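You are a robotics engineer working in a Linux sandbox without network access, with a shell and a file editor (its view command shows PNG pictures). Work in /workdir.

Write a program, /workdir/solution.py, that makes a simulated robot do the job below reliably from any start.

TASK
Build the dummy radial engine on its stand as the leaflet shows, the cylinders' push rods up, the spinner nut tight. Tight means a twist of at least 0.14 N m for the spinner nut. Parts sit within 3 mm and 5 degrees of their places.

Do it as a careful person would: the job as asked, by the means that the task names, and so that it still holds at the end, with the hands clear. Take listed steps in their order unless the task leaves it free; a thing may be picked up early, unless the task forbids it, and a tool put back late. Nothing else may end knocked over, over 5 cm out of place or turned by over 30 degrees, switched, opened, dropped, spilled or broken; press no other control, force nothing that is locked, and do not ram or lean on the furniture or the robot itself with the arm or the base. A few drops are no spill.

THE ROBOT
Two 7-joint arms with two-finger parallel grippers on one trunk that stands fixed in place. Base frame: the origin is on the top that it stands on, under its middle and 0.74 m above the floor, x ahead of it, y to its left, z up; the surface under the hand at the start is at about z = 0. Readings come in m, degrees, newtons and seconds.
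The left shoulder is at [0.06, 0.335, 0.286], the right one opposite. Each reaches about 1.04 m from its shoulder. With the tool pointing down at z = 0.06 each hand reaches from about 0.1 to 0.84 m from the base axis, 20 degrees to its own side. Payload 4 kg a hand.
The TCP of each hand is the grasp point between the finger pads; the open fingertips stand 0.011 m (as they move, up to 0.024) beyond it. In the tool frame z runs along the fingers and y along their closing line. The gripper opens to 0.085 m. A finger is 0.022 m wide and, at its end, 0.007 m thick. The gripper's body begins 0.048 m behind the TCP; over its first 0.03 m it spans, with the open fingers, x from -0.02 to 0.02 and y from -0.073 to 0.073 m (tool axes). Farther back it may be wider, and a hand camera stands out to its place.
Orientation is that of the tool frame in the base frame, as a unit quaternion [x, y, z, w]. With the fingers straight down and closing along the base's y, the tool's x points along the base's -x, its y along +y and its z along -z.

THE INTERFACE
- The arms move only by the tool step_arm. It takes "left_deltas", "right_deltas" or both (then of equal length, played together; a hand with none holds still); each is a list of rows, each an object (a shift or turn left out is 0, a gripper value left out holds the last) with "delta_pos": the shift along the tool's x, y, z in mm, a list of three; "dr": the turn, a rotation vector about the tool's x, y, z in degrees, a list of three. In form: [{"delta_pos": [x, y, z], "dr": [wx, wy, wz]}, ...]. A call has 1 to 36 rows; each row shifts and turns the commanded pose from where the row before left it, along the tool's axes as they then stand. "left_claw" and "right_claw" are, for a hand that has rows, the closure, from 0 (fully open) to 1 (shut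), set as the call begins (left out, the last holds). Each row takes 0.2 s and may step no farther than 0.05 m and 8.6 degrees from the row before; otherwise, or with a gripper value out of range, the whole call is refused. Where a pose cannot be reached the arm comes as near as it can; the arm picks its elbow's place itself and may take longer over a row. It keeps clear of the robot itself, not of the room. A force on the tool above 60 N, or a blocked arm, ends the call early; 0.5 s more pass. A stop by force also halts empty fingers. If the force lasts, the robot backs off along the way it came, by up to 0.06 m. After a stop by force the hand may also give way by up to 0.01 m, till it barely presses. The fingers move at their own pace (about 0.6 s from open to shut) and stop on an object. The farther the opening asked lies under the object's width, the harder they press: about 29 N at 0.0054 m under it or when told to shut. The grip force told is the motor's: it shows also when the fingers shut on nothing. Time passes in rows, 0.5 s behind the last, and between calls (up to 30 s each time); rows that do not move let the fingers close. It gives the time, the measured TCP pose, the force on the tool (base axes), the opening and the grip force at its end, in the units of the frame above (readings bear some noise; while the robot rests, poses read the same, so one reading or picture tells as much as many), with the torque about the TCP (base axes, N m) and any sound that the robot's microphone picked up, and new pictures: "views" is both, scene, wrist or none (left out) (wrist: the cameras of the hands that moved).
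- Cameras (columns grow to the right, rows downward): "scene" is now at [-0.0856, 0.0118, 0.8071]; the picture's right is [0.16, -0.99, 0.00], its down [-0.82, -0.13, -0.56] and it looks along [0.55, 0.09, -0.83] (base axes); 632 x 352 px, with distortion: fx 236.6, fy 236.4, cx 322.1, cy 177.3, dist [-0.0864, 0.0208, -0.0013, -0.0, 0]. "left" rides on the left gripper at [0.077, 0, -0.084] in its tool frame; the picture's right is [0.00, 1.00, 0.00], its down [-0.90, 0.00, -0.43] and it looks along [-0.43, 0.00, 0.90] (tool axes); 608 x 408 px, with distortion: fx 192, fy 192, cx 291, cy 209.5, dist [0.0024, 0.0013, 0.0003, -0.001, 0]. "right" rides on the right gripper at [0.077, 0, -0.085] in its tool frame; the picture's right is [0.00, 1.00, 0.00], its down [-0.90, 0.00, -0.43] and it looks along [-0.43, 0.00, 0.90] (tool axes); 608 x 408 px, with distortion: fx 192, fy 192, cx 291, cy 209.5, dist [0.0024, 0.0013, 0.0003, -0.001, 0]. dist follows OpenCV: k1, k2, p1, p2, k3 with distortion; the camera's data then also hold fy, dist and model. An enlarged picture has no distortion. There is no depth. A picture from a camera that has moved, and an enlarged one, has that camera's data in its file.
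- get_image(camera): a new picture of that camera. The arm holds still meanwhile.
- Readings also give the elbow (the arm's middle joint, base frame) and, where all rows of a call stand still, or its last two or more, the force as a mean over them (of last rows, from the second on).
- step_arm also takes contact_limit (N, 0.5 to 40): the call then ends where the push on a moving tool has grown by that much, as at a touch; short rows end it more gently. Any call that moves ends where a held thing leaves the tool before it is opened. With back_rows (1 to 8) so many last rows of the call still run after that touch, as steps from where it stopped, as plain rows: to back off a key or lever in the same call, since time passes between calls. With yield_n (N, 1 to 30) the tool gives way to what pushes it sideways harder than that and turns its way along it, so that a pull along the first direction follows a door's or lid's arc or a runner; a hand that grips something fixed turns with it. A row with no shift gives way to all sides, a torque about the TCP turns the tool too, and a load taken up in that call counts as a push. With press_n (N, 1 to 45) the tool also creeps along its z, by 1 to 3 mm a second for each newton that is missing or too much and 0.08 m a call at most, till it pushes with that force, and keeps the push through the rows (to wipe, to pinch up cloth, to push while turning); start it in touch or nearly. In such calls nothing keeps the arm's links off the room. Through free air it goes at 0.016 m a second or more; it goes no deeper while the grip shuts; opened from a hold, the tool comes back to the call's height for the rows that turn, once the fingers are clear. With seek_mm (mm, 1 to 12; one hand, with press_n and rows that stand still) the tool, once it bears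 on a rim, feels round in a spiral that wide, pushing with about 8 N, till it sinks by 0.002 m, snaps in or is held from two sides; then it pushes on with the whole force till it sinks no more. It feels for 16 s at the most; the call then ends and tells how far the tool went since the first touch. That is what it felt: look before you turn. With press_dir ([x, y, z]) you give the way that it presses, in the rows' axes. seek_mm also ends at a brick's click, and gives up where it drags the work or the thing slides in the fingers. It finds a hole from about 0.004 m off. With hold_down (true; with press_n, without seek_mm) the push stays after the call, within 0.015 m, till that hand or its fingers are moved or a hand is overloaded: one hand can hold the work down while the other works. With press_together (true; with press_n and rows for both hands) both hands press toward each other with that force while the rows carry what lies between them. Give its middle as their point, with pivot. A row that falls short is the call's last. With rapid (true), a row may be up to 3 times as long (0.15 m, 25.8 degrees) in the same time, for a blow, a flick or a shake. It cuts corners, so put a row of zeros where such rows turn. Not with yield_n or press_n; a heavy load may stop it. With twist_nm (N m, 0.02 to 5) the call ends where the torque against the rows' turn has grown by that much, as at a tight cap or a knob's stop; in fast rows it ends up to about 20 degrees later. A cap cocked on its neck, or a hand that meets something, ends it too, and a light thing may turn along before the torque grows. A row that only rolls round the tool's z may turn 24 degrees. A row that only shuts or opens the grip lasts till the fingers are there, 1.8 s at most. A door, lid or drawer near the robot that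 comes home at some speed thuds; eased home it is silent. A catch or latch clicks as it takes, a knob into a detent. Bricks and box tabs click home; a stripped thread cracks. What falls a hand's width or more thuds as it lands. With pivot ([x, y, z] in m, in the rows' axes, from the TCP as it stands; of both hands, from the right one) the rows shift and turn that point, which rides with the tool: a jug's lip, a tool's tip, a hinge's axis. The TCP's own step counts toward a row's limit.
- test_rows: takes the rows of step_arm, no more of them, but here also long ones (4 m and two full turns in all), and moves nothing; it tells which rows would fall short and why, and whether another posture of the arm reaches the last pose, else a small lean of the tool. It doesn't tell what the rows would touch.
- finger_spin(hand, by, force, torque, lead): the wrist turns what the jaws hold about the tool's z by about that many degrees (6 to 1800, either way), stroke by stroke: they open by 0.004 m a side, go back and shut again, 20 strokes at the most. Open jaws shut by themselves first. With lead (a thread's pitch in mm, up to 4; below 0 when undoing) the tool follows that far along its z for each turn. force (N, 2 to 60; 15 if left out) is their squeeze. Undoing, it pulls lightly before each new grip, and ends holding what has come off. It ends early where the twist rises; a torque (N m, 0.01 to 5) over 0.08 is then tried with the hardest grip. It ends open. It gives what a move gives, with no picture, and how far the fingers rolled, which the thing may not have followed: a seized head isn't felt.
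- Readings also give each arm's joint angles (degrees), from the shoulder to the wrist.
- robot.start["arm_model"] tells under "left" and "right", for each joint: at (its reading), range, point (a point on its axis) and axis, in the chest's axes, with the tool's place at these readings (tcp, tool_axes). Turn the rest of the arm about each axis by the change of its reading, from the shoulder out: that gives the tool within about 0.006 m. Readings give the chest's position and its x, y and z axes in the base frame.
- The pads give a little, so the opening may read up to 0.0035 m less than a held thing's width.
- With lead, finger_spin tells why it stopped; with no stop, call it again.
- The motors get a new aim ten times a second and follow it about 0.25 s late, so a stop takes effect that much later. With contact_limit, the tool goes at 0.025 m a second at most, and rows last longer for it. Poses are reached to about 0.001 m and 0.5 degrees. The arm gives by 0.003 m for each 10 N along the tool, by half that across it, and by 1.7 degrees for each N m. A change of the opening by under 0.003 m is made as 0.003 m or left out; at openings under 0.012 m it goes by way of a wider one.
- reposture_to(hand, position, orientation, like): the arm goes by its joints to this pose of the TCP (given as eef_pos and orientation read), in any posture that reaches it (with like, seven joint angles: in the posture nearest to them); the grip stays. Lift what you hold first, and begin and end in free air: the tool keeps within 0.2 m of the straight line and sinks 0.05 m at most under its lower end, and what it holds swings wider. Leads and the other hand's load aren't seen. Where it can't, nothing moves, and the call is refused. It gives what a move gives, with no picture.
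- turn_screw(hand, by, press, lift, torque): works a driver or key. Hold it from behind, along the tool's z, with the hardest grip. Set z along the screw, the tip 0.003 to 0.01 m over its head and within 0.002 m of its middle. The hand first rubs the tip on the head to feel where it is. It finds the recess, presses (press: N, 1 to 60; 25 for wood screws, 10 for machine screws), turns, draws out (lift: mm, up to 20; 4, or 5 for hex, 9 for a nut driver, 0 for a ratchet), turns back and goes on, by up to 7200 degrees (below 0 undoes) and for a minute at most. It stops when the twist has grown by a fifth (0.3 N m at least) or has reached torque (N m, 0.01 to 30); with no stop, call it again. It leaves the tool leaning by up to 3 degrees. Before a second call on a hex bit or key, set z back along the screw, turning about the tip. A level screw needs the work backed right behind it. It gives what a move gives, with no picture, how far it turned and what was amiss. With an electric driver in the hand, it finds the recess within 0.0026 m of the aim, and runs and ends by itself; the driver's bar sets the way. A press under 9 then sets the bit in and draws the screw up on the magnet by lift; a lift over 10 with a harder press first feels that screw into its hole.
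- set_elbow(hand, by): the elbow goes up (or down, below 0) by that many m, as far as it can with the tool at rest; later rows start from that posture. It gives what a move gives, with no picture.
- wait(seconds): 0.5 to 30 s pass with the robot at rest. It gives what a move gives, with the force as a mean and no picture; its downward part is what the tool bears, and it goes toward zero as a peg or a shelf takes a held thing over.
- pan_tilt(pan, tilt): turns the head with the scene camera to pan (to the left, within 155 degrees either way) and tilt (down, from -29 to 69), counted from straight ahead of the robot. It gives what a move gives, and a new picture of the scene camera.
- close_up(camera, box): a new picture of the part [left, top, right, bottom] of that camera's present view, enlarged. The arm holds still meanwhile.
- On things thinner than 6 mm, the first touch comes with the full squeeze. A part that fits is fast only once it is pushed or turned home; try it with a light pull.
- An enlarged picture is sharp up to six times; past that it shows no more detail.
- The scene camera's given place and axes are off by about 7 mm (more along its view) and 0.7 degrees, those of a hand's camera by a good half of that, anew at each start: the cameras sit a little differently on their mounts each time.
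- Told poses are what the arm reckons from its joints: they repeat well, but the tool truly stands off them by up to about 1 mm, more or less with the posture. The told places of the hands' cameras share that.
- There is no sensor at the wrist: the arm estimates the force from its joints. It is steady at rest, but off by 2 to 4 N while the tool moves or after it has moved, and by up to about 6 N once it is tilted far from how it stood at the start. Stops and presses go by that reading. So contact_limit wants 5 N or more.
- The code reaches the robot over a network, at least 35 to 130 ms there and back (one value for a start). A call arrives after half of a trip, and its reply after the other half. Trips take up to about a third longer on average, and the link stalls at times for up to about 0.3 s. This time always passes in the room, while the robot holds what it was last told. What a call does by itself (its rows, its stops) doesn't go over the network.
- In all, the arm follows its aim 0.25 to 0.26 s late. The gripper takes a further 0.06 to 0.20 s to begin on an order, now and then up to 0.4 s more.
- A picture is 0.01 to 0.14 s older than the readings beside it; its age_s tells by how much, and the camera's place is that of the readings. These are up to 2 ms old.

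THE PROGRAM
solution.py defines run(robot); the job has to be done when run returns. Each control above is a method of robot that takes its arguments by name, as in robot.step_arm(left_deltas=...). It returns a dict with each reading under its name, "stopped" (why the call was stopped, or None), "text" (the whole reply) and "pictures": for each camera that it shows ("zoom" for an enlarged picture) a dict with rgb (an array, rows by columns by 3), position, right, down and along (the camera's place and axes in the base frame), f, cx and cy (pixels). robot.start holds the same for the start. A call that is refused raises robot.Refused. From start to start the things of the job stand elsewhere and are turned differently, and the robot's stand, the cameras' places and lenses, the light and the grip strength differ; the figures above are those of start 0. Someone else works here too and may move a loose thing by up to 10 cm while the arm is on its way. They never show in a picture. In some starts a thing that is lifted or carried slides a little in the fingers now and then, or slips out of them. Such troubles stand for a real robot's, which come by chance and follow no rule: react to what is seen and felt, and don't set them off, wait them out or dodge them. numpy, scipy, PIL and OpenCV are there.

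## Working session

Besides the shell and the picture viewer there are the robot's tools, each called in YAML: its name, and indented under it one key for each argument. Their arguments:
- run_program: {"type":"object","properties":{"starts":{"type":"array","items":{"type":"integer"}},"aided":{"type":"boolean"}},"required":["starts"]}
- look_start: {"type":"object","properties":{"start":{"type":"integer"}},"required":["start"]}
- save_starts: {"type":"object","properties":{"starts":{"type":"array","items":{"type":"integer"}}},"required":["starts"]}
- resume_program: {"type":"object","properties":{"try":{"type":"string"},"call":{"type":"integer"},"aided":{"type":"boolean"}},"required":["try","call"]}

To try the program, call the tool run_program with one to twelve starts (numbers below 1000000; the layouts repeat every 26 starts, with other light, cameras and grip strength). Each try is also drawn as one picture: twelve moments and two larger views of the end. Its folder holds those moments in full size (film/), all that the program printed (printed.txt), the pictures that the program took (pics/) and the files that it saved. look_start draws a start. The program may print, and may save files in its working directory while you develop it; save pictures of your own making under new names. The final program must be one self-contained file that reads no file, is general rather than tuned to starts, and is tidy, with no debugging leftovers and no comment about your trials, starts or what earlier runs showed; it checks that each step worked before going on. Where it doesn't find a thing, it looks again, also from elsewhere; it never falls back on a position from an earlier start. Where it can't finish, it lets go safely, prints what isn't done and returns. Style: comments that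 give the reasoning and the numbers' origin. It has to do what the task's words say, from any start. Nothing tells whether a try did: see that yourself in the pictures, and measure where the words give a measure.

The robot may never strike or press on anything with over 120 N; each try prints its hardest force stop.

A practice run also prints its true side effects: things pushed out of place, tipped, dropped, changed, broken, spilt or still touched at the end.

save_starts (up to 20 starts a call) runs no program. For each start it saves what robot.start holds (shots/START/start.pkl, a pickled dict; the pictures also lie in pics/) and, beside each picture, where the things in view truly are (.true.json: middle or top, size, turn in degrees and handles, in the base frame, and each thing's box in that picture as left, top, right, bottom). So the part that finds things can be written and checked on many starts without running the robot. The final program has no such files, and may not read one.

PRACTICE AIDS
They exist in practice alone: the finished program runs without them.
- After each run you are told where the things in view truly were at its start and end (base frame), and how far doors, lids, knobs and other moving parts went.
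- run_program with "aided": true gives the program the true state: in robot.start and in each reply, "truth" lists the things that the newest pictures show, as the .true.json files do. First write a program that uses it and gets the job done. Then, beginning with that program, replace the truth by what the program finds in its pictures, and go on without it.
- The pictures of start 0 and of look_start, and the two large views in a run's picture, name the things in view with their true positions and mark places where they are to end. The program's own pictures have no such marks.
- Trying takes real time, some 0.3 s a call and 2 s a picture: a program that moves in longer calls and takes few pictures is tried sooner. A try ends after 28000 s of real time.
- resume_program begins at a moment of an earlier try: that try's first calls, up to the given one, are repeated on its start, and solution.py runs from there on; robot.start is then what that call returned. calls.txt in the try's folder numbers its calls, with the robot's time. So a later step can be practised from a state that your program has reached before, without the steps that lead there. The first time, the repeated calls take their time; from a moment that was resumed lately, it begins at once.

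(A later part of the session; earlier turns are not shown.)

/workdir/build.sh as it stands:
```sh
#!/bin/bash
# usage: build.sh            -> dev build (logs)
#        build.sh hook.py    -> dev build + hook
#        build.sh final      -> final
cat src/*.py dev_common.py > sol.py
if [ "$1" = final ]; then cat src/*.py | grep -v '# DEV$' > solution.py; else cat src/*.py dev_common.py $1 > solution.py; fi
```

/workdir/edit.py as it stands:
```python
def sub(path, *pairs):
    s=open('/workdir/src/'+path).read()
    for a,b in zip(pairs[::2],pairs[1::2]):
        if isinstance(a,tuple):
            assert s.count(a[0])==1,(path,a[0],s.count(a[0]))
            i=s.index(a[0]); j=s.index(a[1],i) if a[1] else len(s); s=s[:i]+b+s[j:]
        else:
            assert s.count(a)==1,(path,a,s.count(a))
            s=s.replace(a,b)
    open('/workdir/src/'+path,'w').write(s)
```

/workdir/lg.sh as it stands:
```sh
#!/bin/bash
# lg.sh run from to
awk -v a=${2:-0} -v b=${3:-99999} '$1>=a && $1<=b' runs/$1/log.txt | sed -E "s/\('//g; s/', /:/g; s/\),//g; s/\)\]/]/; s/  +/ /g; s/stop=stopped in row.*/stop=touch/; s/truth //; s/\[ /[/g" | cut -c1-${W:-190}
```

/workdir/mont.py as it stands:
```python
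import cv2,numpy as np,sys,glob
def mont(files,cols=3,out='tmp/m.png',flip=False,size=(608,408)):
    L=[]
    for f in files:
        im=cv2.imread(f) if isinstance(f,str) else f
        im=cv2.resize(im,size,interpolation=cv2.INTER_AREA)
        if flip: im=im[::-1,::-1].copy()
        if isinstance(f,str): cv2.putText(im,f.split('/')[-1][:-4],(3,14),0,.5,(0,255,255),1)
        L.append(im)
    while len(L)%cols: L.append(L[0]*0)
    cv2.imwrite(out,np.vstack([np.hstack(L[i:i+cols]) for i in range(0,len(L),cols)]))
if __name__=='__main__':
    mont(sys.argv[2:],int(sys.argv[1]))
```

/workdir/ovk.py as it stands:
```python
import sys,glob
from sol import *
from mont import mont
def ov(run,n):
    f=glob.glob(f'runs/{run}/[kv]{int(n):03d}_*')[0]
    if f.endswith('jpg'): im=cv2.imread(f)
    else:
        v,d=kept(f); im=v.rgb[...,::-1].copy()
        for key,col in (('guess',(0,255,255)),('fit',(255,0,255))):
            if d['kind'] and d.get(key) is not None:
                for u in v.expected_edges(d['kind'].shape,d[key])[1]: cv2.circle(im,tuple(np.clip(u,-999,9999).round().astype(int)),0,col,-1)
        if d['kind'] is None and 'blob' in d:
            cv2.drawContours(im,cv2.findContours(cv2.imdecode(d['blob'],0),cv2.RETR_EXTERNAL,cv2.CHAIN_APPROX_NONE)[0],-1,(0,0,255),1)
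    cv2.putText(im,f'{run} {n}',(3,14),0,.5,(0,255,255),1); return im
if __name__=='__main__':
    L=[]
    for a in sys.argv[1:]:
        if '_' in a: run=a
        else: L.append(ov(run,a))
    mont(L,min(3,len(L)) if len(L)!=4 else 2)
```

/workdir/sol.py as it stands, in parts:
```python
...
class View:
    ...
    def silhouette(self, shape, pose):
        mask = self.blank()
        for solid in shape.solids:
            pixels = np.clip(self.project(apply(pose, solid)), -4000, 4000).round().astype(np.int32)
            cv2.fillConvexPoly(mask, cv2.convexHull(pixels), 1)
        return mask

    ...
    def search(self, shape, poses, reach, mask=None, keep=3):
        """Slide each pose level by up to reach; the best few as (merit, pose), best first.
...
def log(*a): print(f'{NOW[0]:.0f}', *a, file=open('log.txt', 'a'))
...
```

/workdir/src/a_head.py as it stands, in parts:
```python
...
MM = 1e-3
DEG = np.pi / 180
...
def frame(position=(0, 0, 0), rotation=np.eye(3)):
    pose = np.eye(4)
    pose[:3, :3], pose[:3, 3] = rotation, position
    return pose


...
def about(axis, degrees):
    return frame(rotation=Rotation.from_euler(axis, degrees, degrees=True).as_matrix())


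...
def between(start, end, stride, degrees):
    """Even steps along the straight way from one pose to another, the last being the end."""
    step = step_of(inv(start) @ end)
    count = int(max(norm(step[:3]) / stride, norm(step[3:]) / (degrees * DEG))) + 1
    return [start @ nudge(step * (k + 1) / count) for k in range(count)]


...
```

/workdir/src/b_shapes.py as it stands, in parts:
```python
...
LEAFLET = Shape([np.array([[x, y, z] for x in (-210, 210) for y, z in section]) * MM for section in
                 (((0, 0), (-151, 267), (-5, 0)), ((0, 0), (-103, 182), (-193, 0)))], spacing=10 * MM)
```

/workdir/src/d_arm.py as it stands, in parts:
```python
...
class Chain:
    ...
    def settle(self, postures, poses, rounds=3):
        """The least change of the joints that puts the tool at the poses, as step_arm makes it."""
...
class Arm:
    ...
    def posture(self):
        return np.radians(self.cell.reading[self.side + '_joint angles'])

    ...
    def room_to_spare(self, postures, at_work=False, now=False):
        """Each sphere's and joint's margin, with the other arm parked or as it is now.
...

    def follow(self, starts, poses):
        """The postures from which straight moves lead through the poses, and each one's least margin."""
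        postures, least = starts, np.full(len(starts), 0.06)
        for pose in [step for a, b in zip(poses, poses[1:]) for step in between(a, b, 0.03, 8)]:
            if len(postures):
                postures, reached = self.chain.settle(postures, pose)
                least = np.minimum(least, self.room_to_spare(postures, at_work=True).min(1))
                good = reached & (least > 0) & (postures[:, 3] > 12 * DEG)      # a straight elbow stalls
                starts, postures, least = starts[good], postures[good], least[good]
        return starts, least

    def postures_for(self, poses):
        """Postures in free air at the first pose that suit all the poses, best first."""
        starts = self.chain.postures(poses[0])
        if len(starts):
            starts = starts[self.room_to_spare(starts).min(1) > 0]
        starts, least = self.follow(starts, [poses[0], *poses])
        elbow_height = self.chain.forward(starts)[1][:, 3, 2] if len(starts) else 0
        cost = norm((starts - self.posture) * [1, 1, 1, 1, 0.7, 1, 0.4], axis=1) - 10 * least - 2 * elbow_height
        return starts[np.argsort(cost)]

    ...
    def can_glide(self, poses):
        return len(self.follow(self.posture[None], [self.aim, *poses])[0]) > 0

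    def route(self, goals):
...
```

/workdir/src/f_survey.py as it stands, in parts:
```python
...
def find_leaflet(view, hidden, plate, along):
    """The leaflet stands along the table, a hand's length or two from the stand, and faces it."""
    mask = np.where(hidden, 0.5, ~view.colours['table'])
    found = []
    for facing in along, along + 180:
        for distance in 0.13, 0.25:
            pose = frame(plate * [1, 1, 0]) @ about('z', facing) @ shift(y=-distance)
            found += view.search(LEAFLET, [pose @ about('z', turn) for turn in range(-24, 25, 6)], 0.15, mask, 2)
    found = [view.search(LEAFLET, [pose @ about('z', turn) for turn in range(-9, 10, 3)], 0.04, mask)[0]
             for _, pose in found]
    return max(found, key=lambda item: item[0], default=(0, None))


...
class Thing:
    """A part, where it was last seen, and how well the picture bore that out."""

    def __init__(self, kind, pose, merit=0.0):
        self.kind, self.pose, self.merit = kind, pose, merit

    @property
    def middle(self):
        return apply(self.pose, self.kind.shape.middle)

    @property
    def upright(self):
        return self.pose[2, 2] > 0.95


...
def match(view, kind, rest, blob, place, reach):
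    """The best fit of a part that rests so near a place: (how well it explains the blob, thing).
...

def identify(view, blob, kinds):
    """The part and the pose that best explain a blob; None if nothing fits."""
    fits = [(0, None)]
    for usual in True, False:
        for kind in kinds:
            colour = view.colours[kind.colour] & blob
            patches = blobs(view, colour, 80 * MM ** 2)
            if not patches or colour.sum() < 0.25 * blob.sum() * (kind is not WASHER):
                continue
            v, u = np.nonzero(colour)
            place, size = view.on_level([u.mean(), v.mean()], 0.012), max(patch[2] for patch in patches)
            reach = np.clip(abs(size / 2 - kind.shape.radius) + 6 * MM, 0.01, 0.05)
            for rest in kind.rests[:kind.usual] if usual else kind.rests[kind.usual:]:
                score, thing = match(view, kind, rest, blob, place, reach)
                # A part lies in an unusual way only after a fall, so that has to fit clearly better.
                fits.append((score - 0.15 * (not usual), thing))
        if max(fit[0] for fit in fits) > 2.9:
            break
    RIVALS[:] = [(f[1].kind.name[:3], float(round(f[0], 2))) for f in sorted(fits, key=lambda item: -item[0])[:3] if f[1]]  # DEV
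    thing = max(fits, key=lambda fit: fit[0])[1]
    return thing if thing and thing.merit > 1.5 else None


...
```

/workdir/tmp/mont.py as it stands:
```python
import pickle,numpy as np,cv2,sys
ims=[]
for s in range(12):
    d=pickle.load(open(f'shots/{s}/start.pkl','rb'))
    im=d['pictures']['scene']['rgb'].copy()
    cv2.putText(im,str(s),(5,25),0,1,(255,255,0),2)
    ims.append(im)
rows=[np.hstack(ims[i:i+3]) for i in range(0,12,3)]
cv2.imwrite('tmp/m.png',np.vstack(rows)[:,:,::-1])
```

```bash
cd /workdir && ./lg.sh 019_start12 400 830 | cut -c1-170| head -70; echo; ./lg.sh 019_start4 440 490 | cut -c1-170 | head -30
```

```text
410 survey 84 0
419 survey 85 0
421 survey 86 0
425 survey 87 2
425 found 88 cylinder yaw -40 up 1.00 m 2.12 [0.16 -0.239 0.015] [cyl:3.02 spi:2.24 spi:2.1] finned c d=[-0.2 0.2 0.4] yaw -41.0 tilt 0
425 found 89 None [0.364 -0.207 0.012] [dri:1.11] finned c d=[-29. 13.9 -47. ] yaw -167.0 tilt 0
425 PLAN cylinder right [0.16 -0.239 0.015] span 26 leans [-45.] play 0.016 cost 70 
440 survey 90 1
440 found 91 None [0.136 -0.22 0.012] [spi:2.33 spi:2.32 dri:2.19] finned c d=[-23.6 19. -3. ] yaw -41.0 tilt 0
452 survey 92 0
461 survey 93 0
463 survey 94 0
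467 survey 95 2
467 found 96 cylinder yaw -40 up 1.00 m 2.11 [0.16 -0.239 0.015] [cyl:3.01 spi:2.28 spi:2.05] finned c d=[0.1 0.1 0.4] yaw -41.0 tilt 0
467 found 97 None [0.364 -0.204 0.012] [dri:1.07] finned c d=[-28.9 16.5 -47. ] yaw -167.0 tilt 0
467 PLAN cylinder right [0.16 -0.239 0.015] span 26 leans [-45.] play 0.016 cost 70 
482 survey 98 1
482 found 99 None [0.137 -0.22 0.012] [spi:2.28 spi:2.26 dri:2.26] finned c d=[-23.5 19.3 -3. ] yaw -41.0 tilt 0
494 survey 100 0
502 survey 101 0
504 survey 102 0
509 survey 103 2
509 found 104 cylinder yaw -40 up 1.00 m 2.12 [0.16 -0.239 0.015] [cyl:3.02 spi:2.36 spi:2.01] finned c d=[0.1 0.1 0.4] yaw -41.0 tilt 0
509 found 105 None [0.364 -0.204 0.012] [spi:1.28 dri:1.14] finned c d=[-29. 16.6 -47. ] yaw -167.0 tilt 0
509 PLAN cylinder right [0.16 -0.239 0.015] span 26 leans [-45.] play 0.016 cost 70 
524 survey 106 1
524 found 107 None [0.136 -0.219 0.012] [spi:2.33 spi:2.28 dri:2.23] finned c d=[-24.2 19.8 -3. ] yaw -41.0 tilt 0
536 survey 108 0
545 survey 109 0
547 survey 110 0
551 survey 111 2
551 found 112 cylinder yaw -40 up 1.00 m 2.12 [0.16 -0.239 0.015] [cyl:3.02 spi:2.27 spi:2.01] finned c d=[0.1 0.2 0.4] yaw -41.0 tilt 0
551 found 113 None [0.364 -0.207 0.012] [dri:1.07] finned c d=[-29. 14.3 -47. ] yaw -167.0 tilt 0
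551 PRINT Setback: the cylinder cannot be made out from close by.
560 PLAN cylinder right [0.16 -0.239 0.015] span 26 leans [-45.] play 0.016 cost 73 
571 survey 114 1
571 found 115 None [0.136 -0.219 0.012] [cyl:2.3 spi:2.28 dri:2.27] finned c d=[-24. 19.6 -3. ] yaw -41.0 tilt 0
584 survey 116 0
593 survey 117 0
595 survey 118 0
599 survey 119 2
599 found 120 cylinder yaw -40 up 1.00 m 2.11 [0.16 -0.239 0.015] [cyl:3.01 spi:2.26 spi:2.03] finned c d=[0.1 0.1 0.4] yaw -41.0 tilt 0
599 found 121 None [0.364 -0.206 0.012] [dri:1.03] finned c d=[-28.9 15.1 -47. ] yaw -167.0 tilt 0
599 PLAN cylinder right [0.16 -0.239 0.015] span 26 leans [-45.] play 0.016 cost 73 
615 survey 122 1
615 found 123 None [0.137 -0.22 0.012] [spi:2.29 spi:2.27 dri:2.23] finned c d=[-23.5 19.1 -3. ] yaw -41.0 tilt 0
627 survey 124 0
636 survey 125 0
638 survey 126 0
642 survey 127 2
642 found 128 cylinder yaw -40 up 1.00 m 2.10 [0.16 -0.239 0.015] [cyl:3.0 spi:2.3 spi:2.02] finned c d=[-0. 0.2 0.4] yaw -41.0 tilt 0
642 found 129 None [0.364 -0.206 0.012] [dri:1.05] finned c d=[-28.9 15.3 -47. ] yaw -167.0 tilt 0
642 PLAN cylinder right [0.16 -0.239 0.015] span 26 leans [-45.] play 0.016 cost 75 
658 survey 130 1
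658 found 131 None [0.136 -0.22 0.012] [cyl:2.32 spi:2.29 spi:2.21] finned c d=[-23.8 19.2 -3. ] yaw -41.0 tilt 0
671 survey 132 0
680 survey 133 0
682 survey 134 0
686 survey 135 2
686 found 136 cylinder yaw -40 up 1.00 m 2.11 [0.16 -0.239 0.015] [cyl:3.01 spi:2.27 spi:2.03] finned c d=[0. 0.2 0.4] yaw -41.0 tilt 0
686 found 137 None [0.364 -0.206 0.012] [dri:1.02] finned c d=[-28.9 14.9 -47. ] yaw -167.0 tilt 0
686 PLAN cylinder right [0.16 -0.239 0.015] span 26 leans [-45.] play 0.016 cost 75 
702 survey 138 1
702 found 139 None [0.137 -0.221 0.012] [spi:2.35 spi:2.28 dri:2.28] finned c d=[-22.7 18.1 -3. ] yaw -41.0 tilt 0
715 survey 140 0
723 survey 141 0
725 survey 142 0
730 survey 143 2
730 found 144 cylinder yaw -40 up 1.00 m 2.14 [0.16 -0.239 0.015] [cyl:3.04 spi:2.3 spi:2.1] finned c d=[-0.1 0.1 0.4] yaw -41.0 tilt 0
730 found 145 None [0.364 -0.207 0.012] [dri:1.08] finned c d=[-28.9 14.4 -47. ] yaw -167.0 tilt 0

444 depth [[0.1 0.17 1. ] [-0.09 -0.09 -0.03]] [-0.3 -1.4 1.2] True
446 FITTED 59 cover 0.83 [[-0.08 0.41 1.04] [-0.17 -0.08 0.09]] crankcas d=[0.2 0.1 -0.5] yaw 41.0 tilt 0
447 PLAN ignition ring left [0.069 0.228 0.005] span 46 leans [30.] play 0.016 cost 31 
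453 survey 60 1
453 found 61 ignition ring yaw -0 up 1.00 m 2.45 [0.069 0.228 0.005] [ign:3.35] ignition d=[-0.3 0.1 0. ] yaw -107.0 tilt 0
453 PLAN ignition ring left [0.069 0.228 0.005] span 46 leans [30.] play 0.016 cost 18 
456 survey 62 1
456 found 63 ignition ring yaw 0 up 1.00 m 2.45 [0.069 0.228 0.005] [ign:3.35] ignition d=[-0.3 0.1 0. ] yaw -107.0 tilt 0
456 PLAN ignition ring left [0.069 0.228 0.005] span 46 leans [30.] play 0.016 cost 18 
458 survey 64 1
458 found 65 ignition ring yaw -0 up 1.00 m 2.45 [0.069 0.228 0.005] [ign:3.35] ignition d=[-0.3 0.1 0. ] yaw -107.0 tilt 0
458 PLAN ignition ring left [0.069 0.228 0.005] span 46 leans [30.] play 0.016 cost 18 
461 survey 66 1
461 found 67 ignition ring yaw -0 up 1.00 m 2.45 [0.069 0.228 0.005] [ign:3.35] ignition d=[-0.3 0.1 0. ] yaw -107.0 tilt 0
461 PLAN ignition ring left [0.069 0.228 0.005] span 46 leans [30.] play 0.016 cost 18 
464 survey 68 1
464 found 69 ignition ring yaw -0 up 1.00 m 2.44 [0.069 0.228 0.005] [ign:3.34] ignition d=[-0.3 0.1 0. ] yaw -107.0 tilt 0
464 PLAN ignition ring left [0.069 0.228 0.005] span 46 leans [30.] play 0.016 cost 18 
466 survey 70 1
466 found 71 ignition ring yaw -0 up 1.00 m 2.45 [0.069 0.228 0.005] [ign:3.35] ignition d=[-0.3 -0. 0. ] yaw -107.0 tilt 0
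466 PRINT Setback: the ignition ring cannot be made out from close by.
473 PLAN ignition ring left [0.069 0.228 0.005] span 46 leans [30.] play 0.016 cost 33 
476 survey 72 1
476 found 73 ignition ring yaw 0 up 1.00 m 2.46 [0.069 0.228 0.005] [ign:3.36] ignition d=[-0.2 -0. 0. ] yaw -107.0 tilt 0
476 PLAN ignition ring left [0.069 0.228 0.005] span 46 leans [30.] play 0.016 cost 8 
479 survey 74 1
479 found 75 ignition ring yaw 0 up 1.00 m 2.46 [0.069 0.228 0.005] [ign:3.36] ignition d=[-0.2 -0. 0. ] yaw -107.0 tilt 0
479 PLAN ignition ring left [0.069 0.228 0.005] span 46 leans [30.] play 0.016 cost 8 
481 survey 76 1
481 found 77 ignition ring yaw 0 up 1.00 m 2.45 [0.069 0.228 0.005] [ign:3.35] ignition d=[-0.2 -0. 0. ] yaw -107.0 tilt 0
```

```bash
cd /workdir && python ovk.py 019_start12 90 91 87 88 019_start4 60 61 && ./lg.sh 019_start4 500 640 | cut -c1-170 | tail -42; ./lg.sh 019_start19 80 125 | cut -c1-170
```

```text
500 found 87 ignition ring yaw -0 up 1.00 m 2.46 [0.069 0.228 0.005] [ign:3.36] ignition d=[-0.3 -0. 0. ] yaw -107.0 tilt 0
500 PLAN ignition ring left [0.069 0.228 0.005] span 46 leans [30.] play 0.016 cost -2 
502 survey 88 1
502 found 89 ignition ring yaw -0 up 1.00 m 2.46 [0.069 0.228 0.005] [ign:3.36] ignition d=[-0.3 -0. 0. ] yaw -107.0 tilt 0
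502 PLAN ignition ring left [0.069 0.228 0.005] span 46 leans [30.] play 0.016 cost -2 
504 survey 90 1
504 found 91 ignition ring yaw 0 up 1.00 m 2.45 [0.069 0.228 0.005] [ign:3.35] ignition d=[-0.3 -0. 0. ] yaw -107.0 tilt 0
504 PLAN ignition ring left [0.069 0.228 0.005] span 46 leans [30.] play 0.016 cost -2 
507 survey 92 1
507 found 93 ignition ring yaw 0 up 1.00 m 2.46 [0.069 0.228 0.005] [ign:3.36] ignition d=[-0.3 -0. 0. ] yaw -107.0 tilt 0
507 PLAN ignition ring left [0.069 0.228 0.005] span 46 leans [30.] play 0.016 cost -2 
509 survey 94 1
509 found 95 ignition ring yaw 0 up 1.00 m 2.46 [0.069 0.228 0.005] [ign:3.36] ignition d=[-0.3 -0. 0. ] yaw -107.0 tilt 0
509 PRINT Setback: the ignition ring cannot be made out from close by.
515 PLAN ignition ring left [0.069 0.228 0.005] span 46 leans [45.] play 0.016 cost 59 
519 survey 96 1
519 found 97 ignition ring yaw 0 up 1.00 m 2.57 [0.069 0.228 0.005] [ign:3.47] ignition d=[-0.1 -0.2 0. ] yaw -107.0 tilt 0
525 shut z=25.4 off=[[0.43 0.31 0.22] [-0.42 -0.1 0.05]] F=[0.3 1. 0.7] w=45.9 stop=None
533 held 98 ignition ring 1.47 [[0.75 0.2 -0.03] [0.01 0.12 0.01]] w=45.9 ignition d=[0.2 0.1 0.6] yaw -107.0 tilt 0
537 depth [[-0.63 0.15 1.52] [0.17 0.18 0.23]] [-1.3 0.7 2.1] True
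539 FITTED 99 ignition ring 0.88 [[0.05 -1.08 1.08] [0.42 0.18 0.04]] ignition d=[0.2 1.1 -0.5] yaw -107.0 tilt 0
541 PLAN drive hub right [0.017 0.124 0.013] span 26 leans [-0.] play 0.016 cost 208 fetch 
555 survey 100 1
555 found 101 drive hub yaw -0 up 1.00 m 2.41 [0.02 0.128 0.006] [dri:3.31 spi:2.67 spi:2.18] drive hu d=[0.2 0.9 0. ] yaw 132.0 tilt 0
555 PLAN drive hub left [0.02 0.128 0.006] span 26 leans [30.] play 0.016 cost 35 
573 survey 102 1
573 found 103 drive hub yaw 0 up 1.00 m 2.68 [0.02 0.127 0.006] [dri:3.58 spi:3.11 spi:2.23] drive hu d=[-0.1 0.1 -0. ] yaw 132.0 tilt 0
580 shut z=28.3 off=[[0.57 -0.11 0.38] [0.11 0.02 0.03]] F=[-1.4 -0.2 -0.1] w=25.9 stop=None
588 held 104 drive hub 1.53 [[-0.21 0.18 -0.14] [0.01 0. 0. ]] w=25.9 drive hu d=[-0.2 0.1 -0.4] yaw 131.0 tilt 0
592 depth [[0.28 -0.39 0.36] [0.07 0.09 -0.18]] [-1.2 0.2 7. ] True
594 FITTED 105 drive hub 0.81 [[0.17 -0.66 -0.24] [0.09 -0.16 -0.01]] drive hu d=[0.2 0.1 -0.5] yaw 131.0 tilt 0
595 PLAN propeller left [0.71 0.217 0.006] span 24 leans [0.] play 0.016 cost 1 
604 survey 106 1
604 found 107 propeller yaw 156 up 1.00 m 1.57 [0.718 0.212 0.006] [pro:2.44] wooden p d=[8. -4.8 0. ] yaw 156.0 tilt 180
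611 shut z=26.3 off=[[-0.54 0.17 -0.12] [0.09 -0.14 -0.28]] F=[0.1 2.2 1.5] w=24.1 stop=None
617 held 108 propeller 0.56 [[-0.48 -0.02 -0.04] [0. 0.03 -1.41]] w=24.1 wooden p d=[8.4 0.4 0.4] yaw 180.0 tilt 179
619 rim z=165.4 off=[[-0. 0. 0.] [0. -0. -0.]] F=[-2.5 0.6 2. ] w=24.1 stop=touch
628 ! step_arm stopped in row 3 (left hand): it sank and bears again, or is held from two sides; the commanded pose is now the measured one None
628 seek t: 628.3
630 depth [[6.91 1.63 20.26] [-0.13 -0.89 -0.04]] [-2.9 -3.5 1.9] True
633 FITTED 109 propeller 0.31 [[-0.62 0.03 -0.17] [-0.13 0.09 -0.05]] wooden p d=[134.2 22.1 78.5] yaw -176.0 tilt 161
633 PRINT Not finished: the propeller is not home. Still to be fitted: propeller, washer, spinner nut.
96 gone propeller [0.479 -0.372 0.006]
96 survey 28 2
96 found 29 cylinder yaw -18 up 1.00 m 2.19 [0.355 -0.283 0.015] [cyl:3.09 spi:2.11 spi:2.07] finned c d=[0.3 -0.2 0.4] yaw -17.0 tilt 0
96 found 30 propeller yaw 1 up 1.00 m 1.93 [0.467 -0.356 0.006] [pro:2.83 cyl:1.52 cyl:1.43] wooden p d=[0.2 -0.1 -0. ] yaw -179.0 tilt 0
104 shut z=26.0 off=[[0.09 -0.2 0.1 ] [-0.06 -0.05 -0.02]] F=[1. -0.5 1.6] w=0.0 stop=None
104 PRINT Setback: the fingers missed the cylinder.
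108 PLAN cylinder right [0.251 -0.094 0.015] span 26 leans [-0.] play 0.008 cost 19 
115 survey 31 2
115 found 32 cylinder yaw 162 up 1.00 m 2.18 [0.241 -0.082 0.015] [cyl:3.08 spi:2.16 spi:2.12] finned c d=[0.5 1.1 0.4] yaw 162.0 tilt 0
115 found 33 cylinder yaw 110 up 1.00 m 1.58 [0.149 -0.18 0.015] [cyl:2.48 spi:2.15 spi:2.09] finned c d=[-0.6 2.6 0.4] yaw 106.0 tilt 0
115 PLAN cylinder right [0.241 -0.082 0.015] span 63 leans [-0.] play 0.016 cost 88 fetch 
125 survey 34 2
125 found 35 cylinder yaw 162 up 1.00 m 2.07 [0.241 -0.082 0.015] [cyl:2.97 spi:2.09 spi:2.03] finned c d=[0.6 1.1 0.4] yaw 162.0 tilt 0
125 found 36 cylinder yaw 110 up 1.00 m 1.86 [0.243 -0.16 0.015] [cyl:2.75 dri:2.28 dri:2.25] finned c d=[0.2 2.1 0.4] yaw 111.0 tilt 0
```

View /workdir/tmp/m.png

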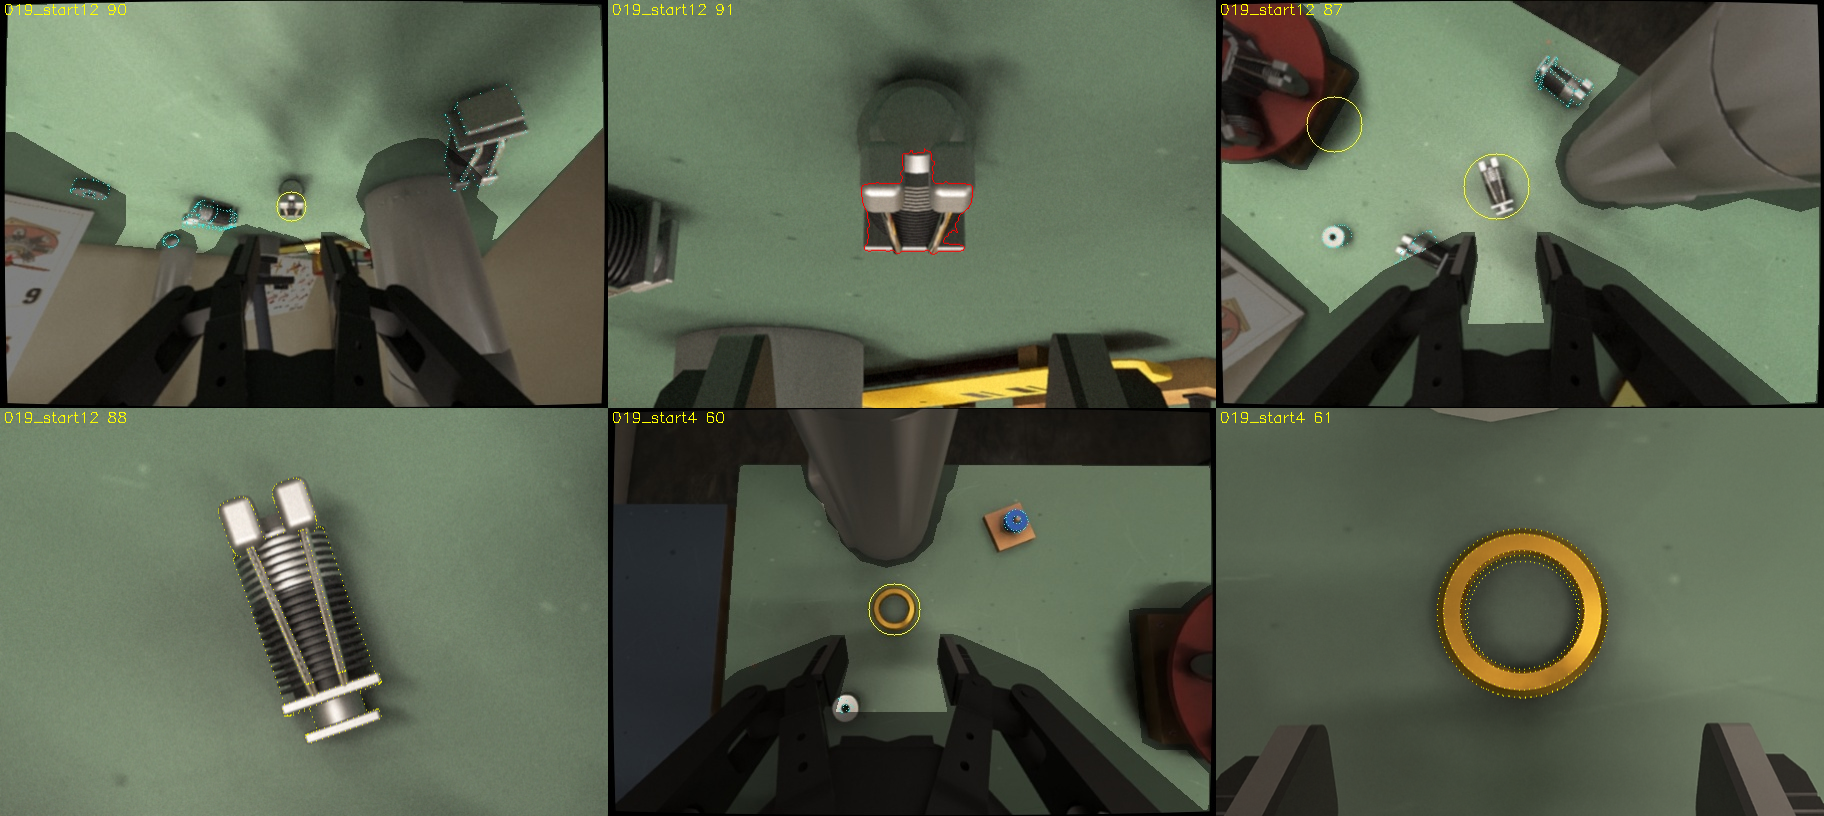

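```bash
cd /workdir && cp -r src tmp/src_019 && python - <<'EOF'
from edit import sub
sub('d_arm.py',
 ('    def follow(self, starts, poses):', '    def postures_for'), '''    def follow(self, starts, poses, slack=0.0):
        """The postures from which straight moves lead through the poses, and each one's least margin."""
        postures, least = starts, np.full(len(starts), 0.06)
        for pose in [step for a, b in zip(poses, poses[1:]) for step in between(a, b, 0.03, 8)]:
            if len(postures):
                postures, reached = self.chain.settle(postures, pose)
                least = np.minimum(least, self.room_to_spare(postures, at_work=True).min(1))
                least = np.minimum(least, (postures[:, 3] - 12 * DEG) / 4)      # a straight elbow stalls
                good = reached & (least > -slack)
                starts, postures, least = starts[good], postures[good], least[good]
        return starts, least

''',
 '''        return len(self.follow(self.posture[None], [self.aim, *poses])[0]) > 0
''', '''        """The arm gets into a planned posture only nearly, hence the slack."""
        log('glide margin', self.follow(self.posture[None], [self.aim, *poses], 1)[1].round(3))  # DEV
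        return len(self.follow(self.posture[None], [self.aim, *poses], slack=0.012)[0]) > 0
''')
sub('f_survey.py',
 '''    found = [view.search(LEAFLET, [pose @ about('z', turn) for turn in range(-9, 10, 3)], 0.04, mask)[0]
             for _, pose in found]
''', '''    found = [better for _, pose in found
             for better in view.search(LEAFLET, [pose @ about('z', turn) for turn in range(-9, 10, 3)], 0.04, mask)]
''',
 '''    """A part, where it was last seen, and how well the picture bore that out."""

    def __init__(self, kind, pose, merit=0.0):
        self.kind, self.pose, self.merit = kind, pose, merit
''', '''    """A part, where it was last seen, how well the picture bore that out, and whether that is enough to go by."""

    def __init__(self, kind, pose, merit=0.0, sure=True):
        self.kind, self.pose, self.merit, self.sure = kind, pose, merit, sure
''',
 '''def identify(view, blob, kinds):
    """The part and the pose that best explain a blob; None if nothing fits."""
    fits = [(0, None)]
''', '''def identify(view, blob, kinds, hint=None):
    """The part and the pose that best explain a blob; None if nothing fits. hint: a thing seen there before."""
    fits = [(0, None)]
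    if hint and view.silhouette(hint.kind.shape, hint.pose)[blob].any():
        score, thing = match(view, hint.kind, frame(hint.middle * [-1, -1, 0]) @ hint.pose, blob, hint.middle, 0.01)
        # Where two looks agree, a poor view will do: from low down the flat faces mirror the table.
        if thing and hint.sure and norm(thing.middle - hint.middle) < 6 * MM:
            score, thing.merit = score + 0.2, thing.merit + 0.2
        fits.append((score, thing))
''',
 "reach = np.clip(abs(size / 2 - kind.shape.radius) + 6 * MM, 0.01, 0.05)",
 "reach = np.clip(abs(size / 2 - kind.shape.radius) + 6 * MM, 8 * MM + kind.shape.radius / 5, 0.05)")
EOF
./build.sh && cat t_id.py | head -40
```

```text
from sol import *
import time,sys,glob
G=[]
def cell_of(k,r):
    class R:
        Refused=ValueError
        start={**pickle.load(open(f'shots/{k%26}/start.pkl','rb')),**r['reading']}
    c=Cell(R); c.room=Room(*r['room']); return c
if __name__=='__main__':
  for k in (28,30,34,38,39,46):
    r=pickle.load(open(f'runs/016_start{k}/survey.pkl','rb')); cell=cell_of(k,r); room=cell.room
    T,_=true_things(k); done=set(); t0=time.time()
    for z in r['zooms']:
        v=View(z)
        hidden=cell.robot_in(v)|(v.silhouette(LEAFLET,room.leaflet)>0)|(v.silhouette(STAND,room.stand)>0)|(v.silhouette(FOOT,room.stand)>0)
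        hidden=cv2.dilate(hidden.astype(np.uint8),np.ones((9,9)))>0
        px=np.stack(np.meshgrid(*map(np.arange,v.size)),-1)
        hidden|=~room.over_table(v.on_level(px,0),0.005)
        for m,p,s in blobs(v,~v.colours['table']&~hidden):
            if not v.shows(p,v.scale(p)*min(s/2+.005,.05)): continue
            near=min(T,key=lambda t:norm(t.middle-p)); d=norm(near.middle-p)
            if d<.05 and id(near) in done: continue
            th=identify(v,m)
            if th is None: continue
            near=min(T,key=lambda t:norm(t.middle-th.middle)); d=norm(near.middle-th.middle)
            if d<.045: done.add(id(near))
            ok=d<.045 and near.kind is th.kind
            dy=(heading(th.pose[:3,0])-heading(near.pose[:3,0])+180)%360-180
            G.append(th.merit) if ok else None
            if (not ok and th.merit>1.3) or ok and (th.merit<1.7 or RIVALS[0][1]-max([x[1] for x in RIVALS[1:]]+[0])<.25 or (th.kind is CYLINDER and abs(dy)>5)):
                print(k,'ok ' if ok else 'BAD',th.kind.name,round(th.merit,2),RIVALS,((th.middle-near.middle)/MM).round(),round(dy),th.upright)
    print(k,'missed',[t.kind.name for t in T if id(t) not in done],round(time.time()-t0))
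  print(np.percentile(G,[0,10,50,100]))
```

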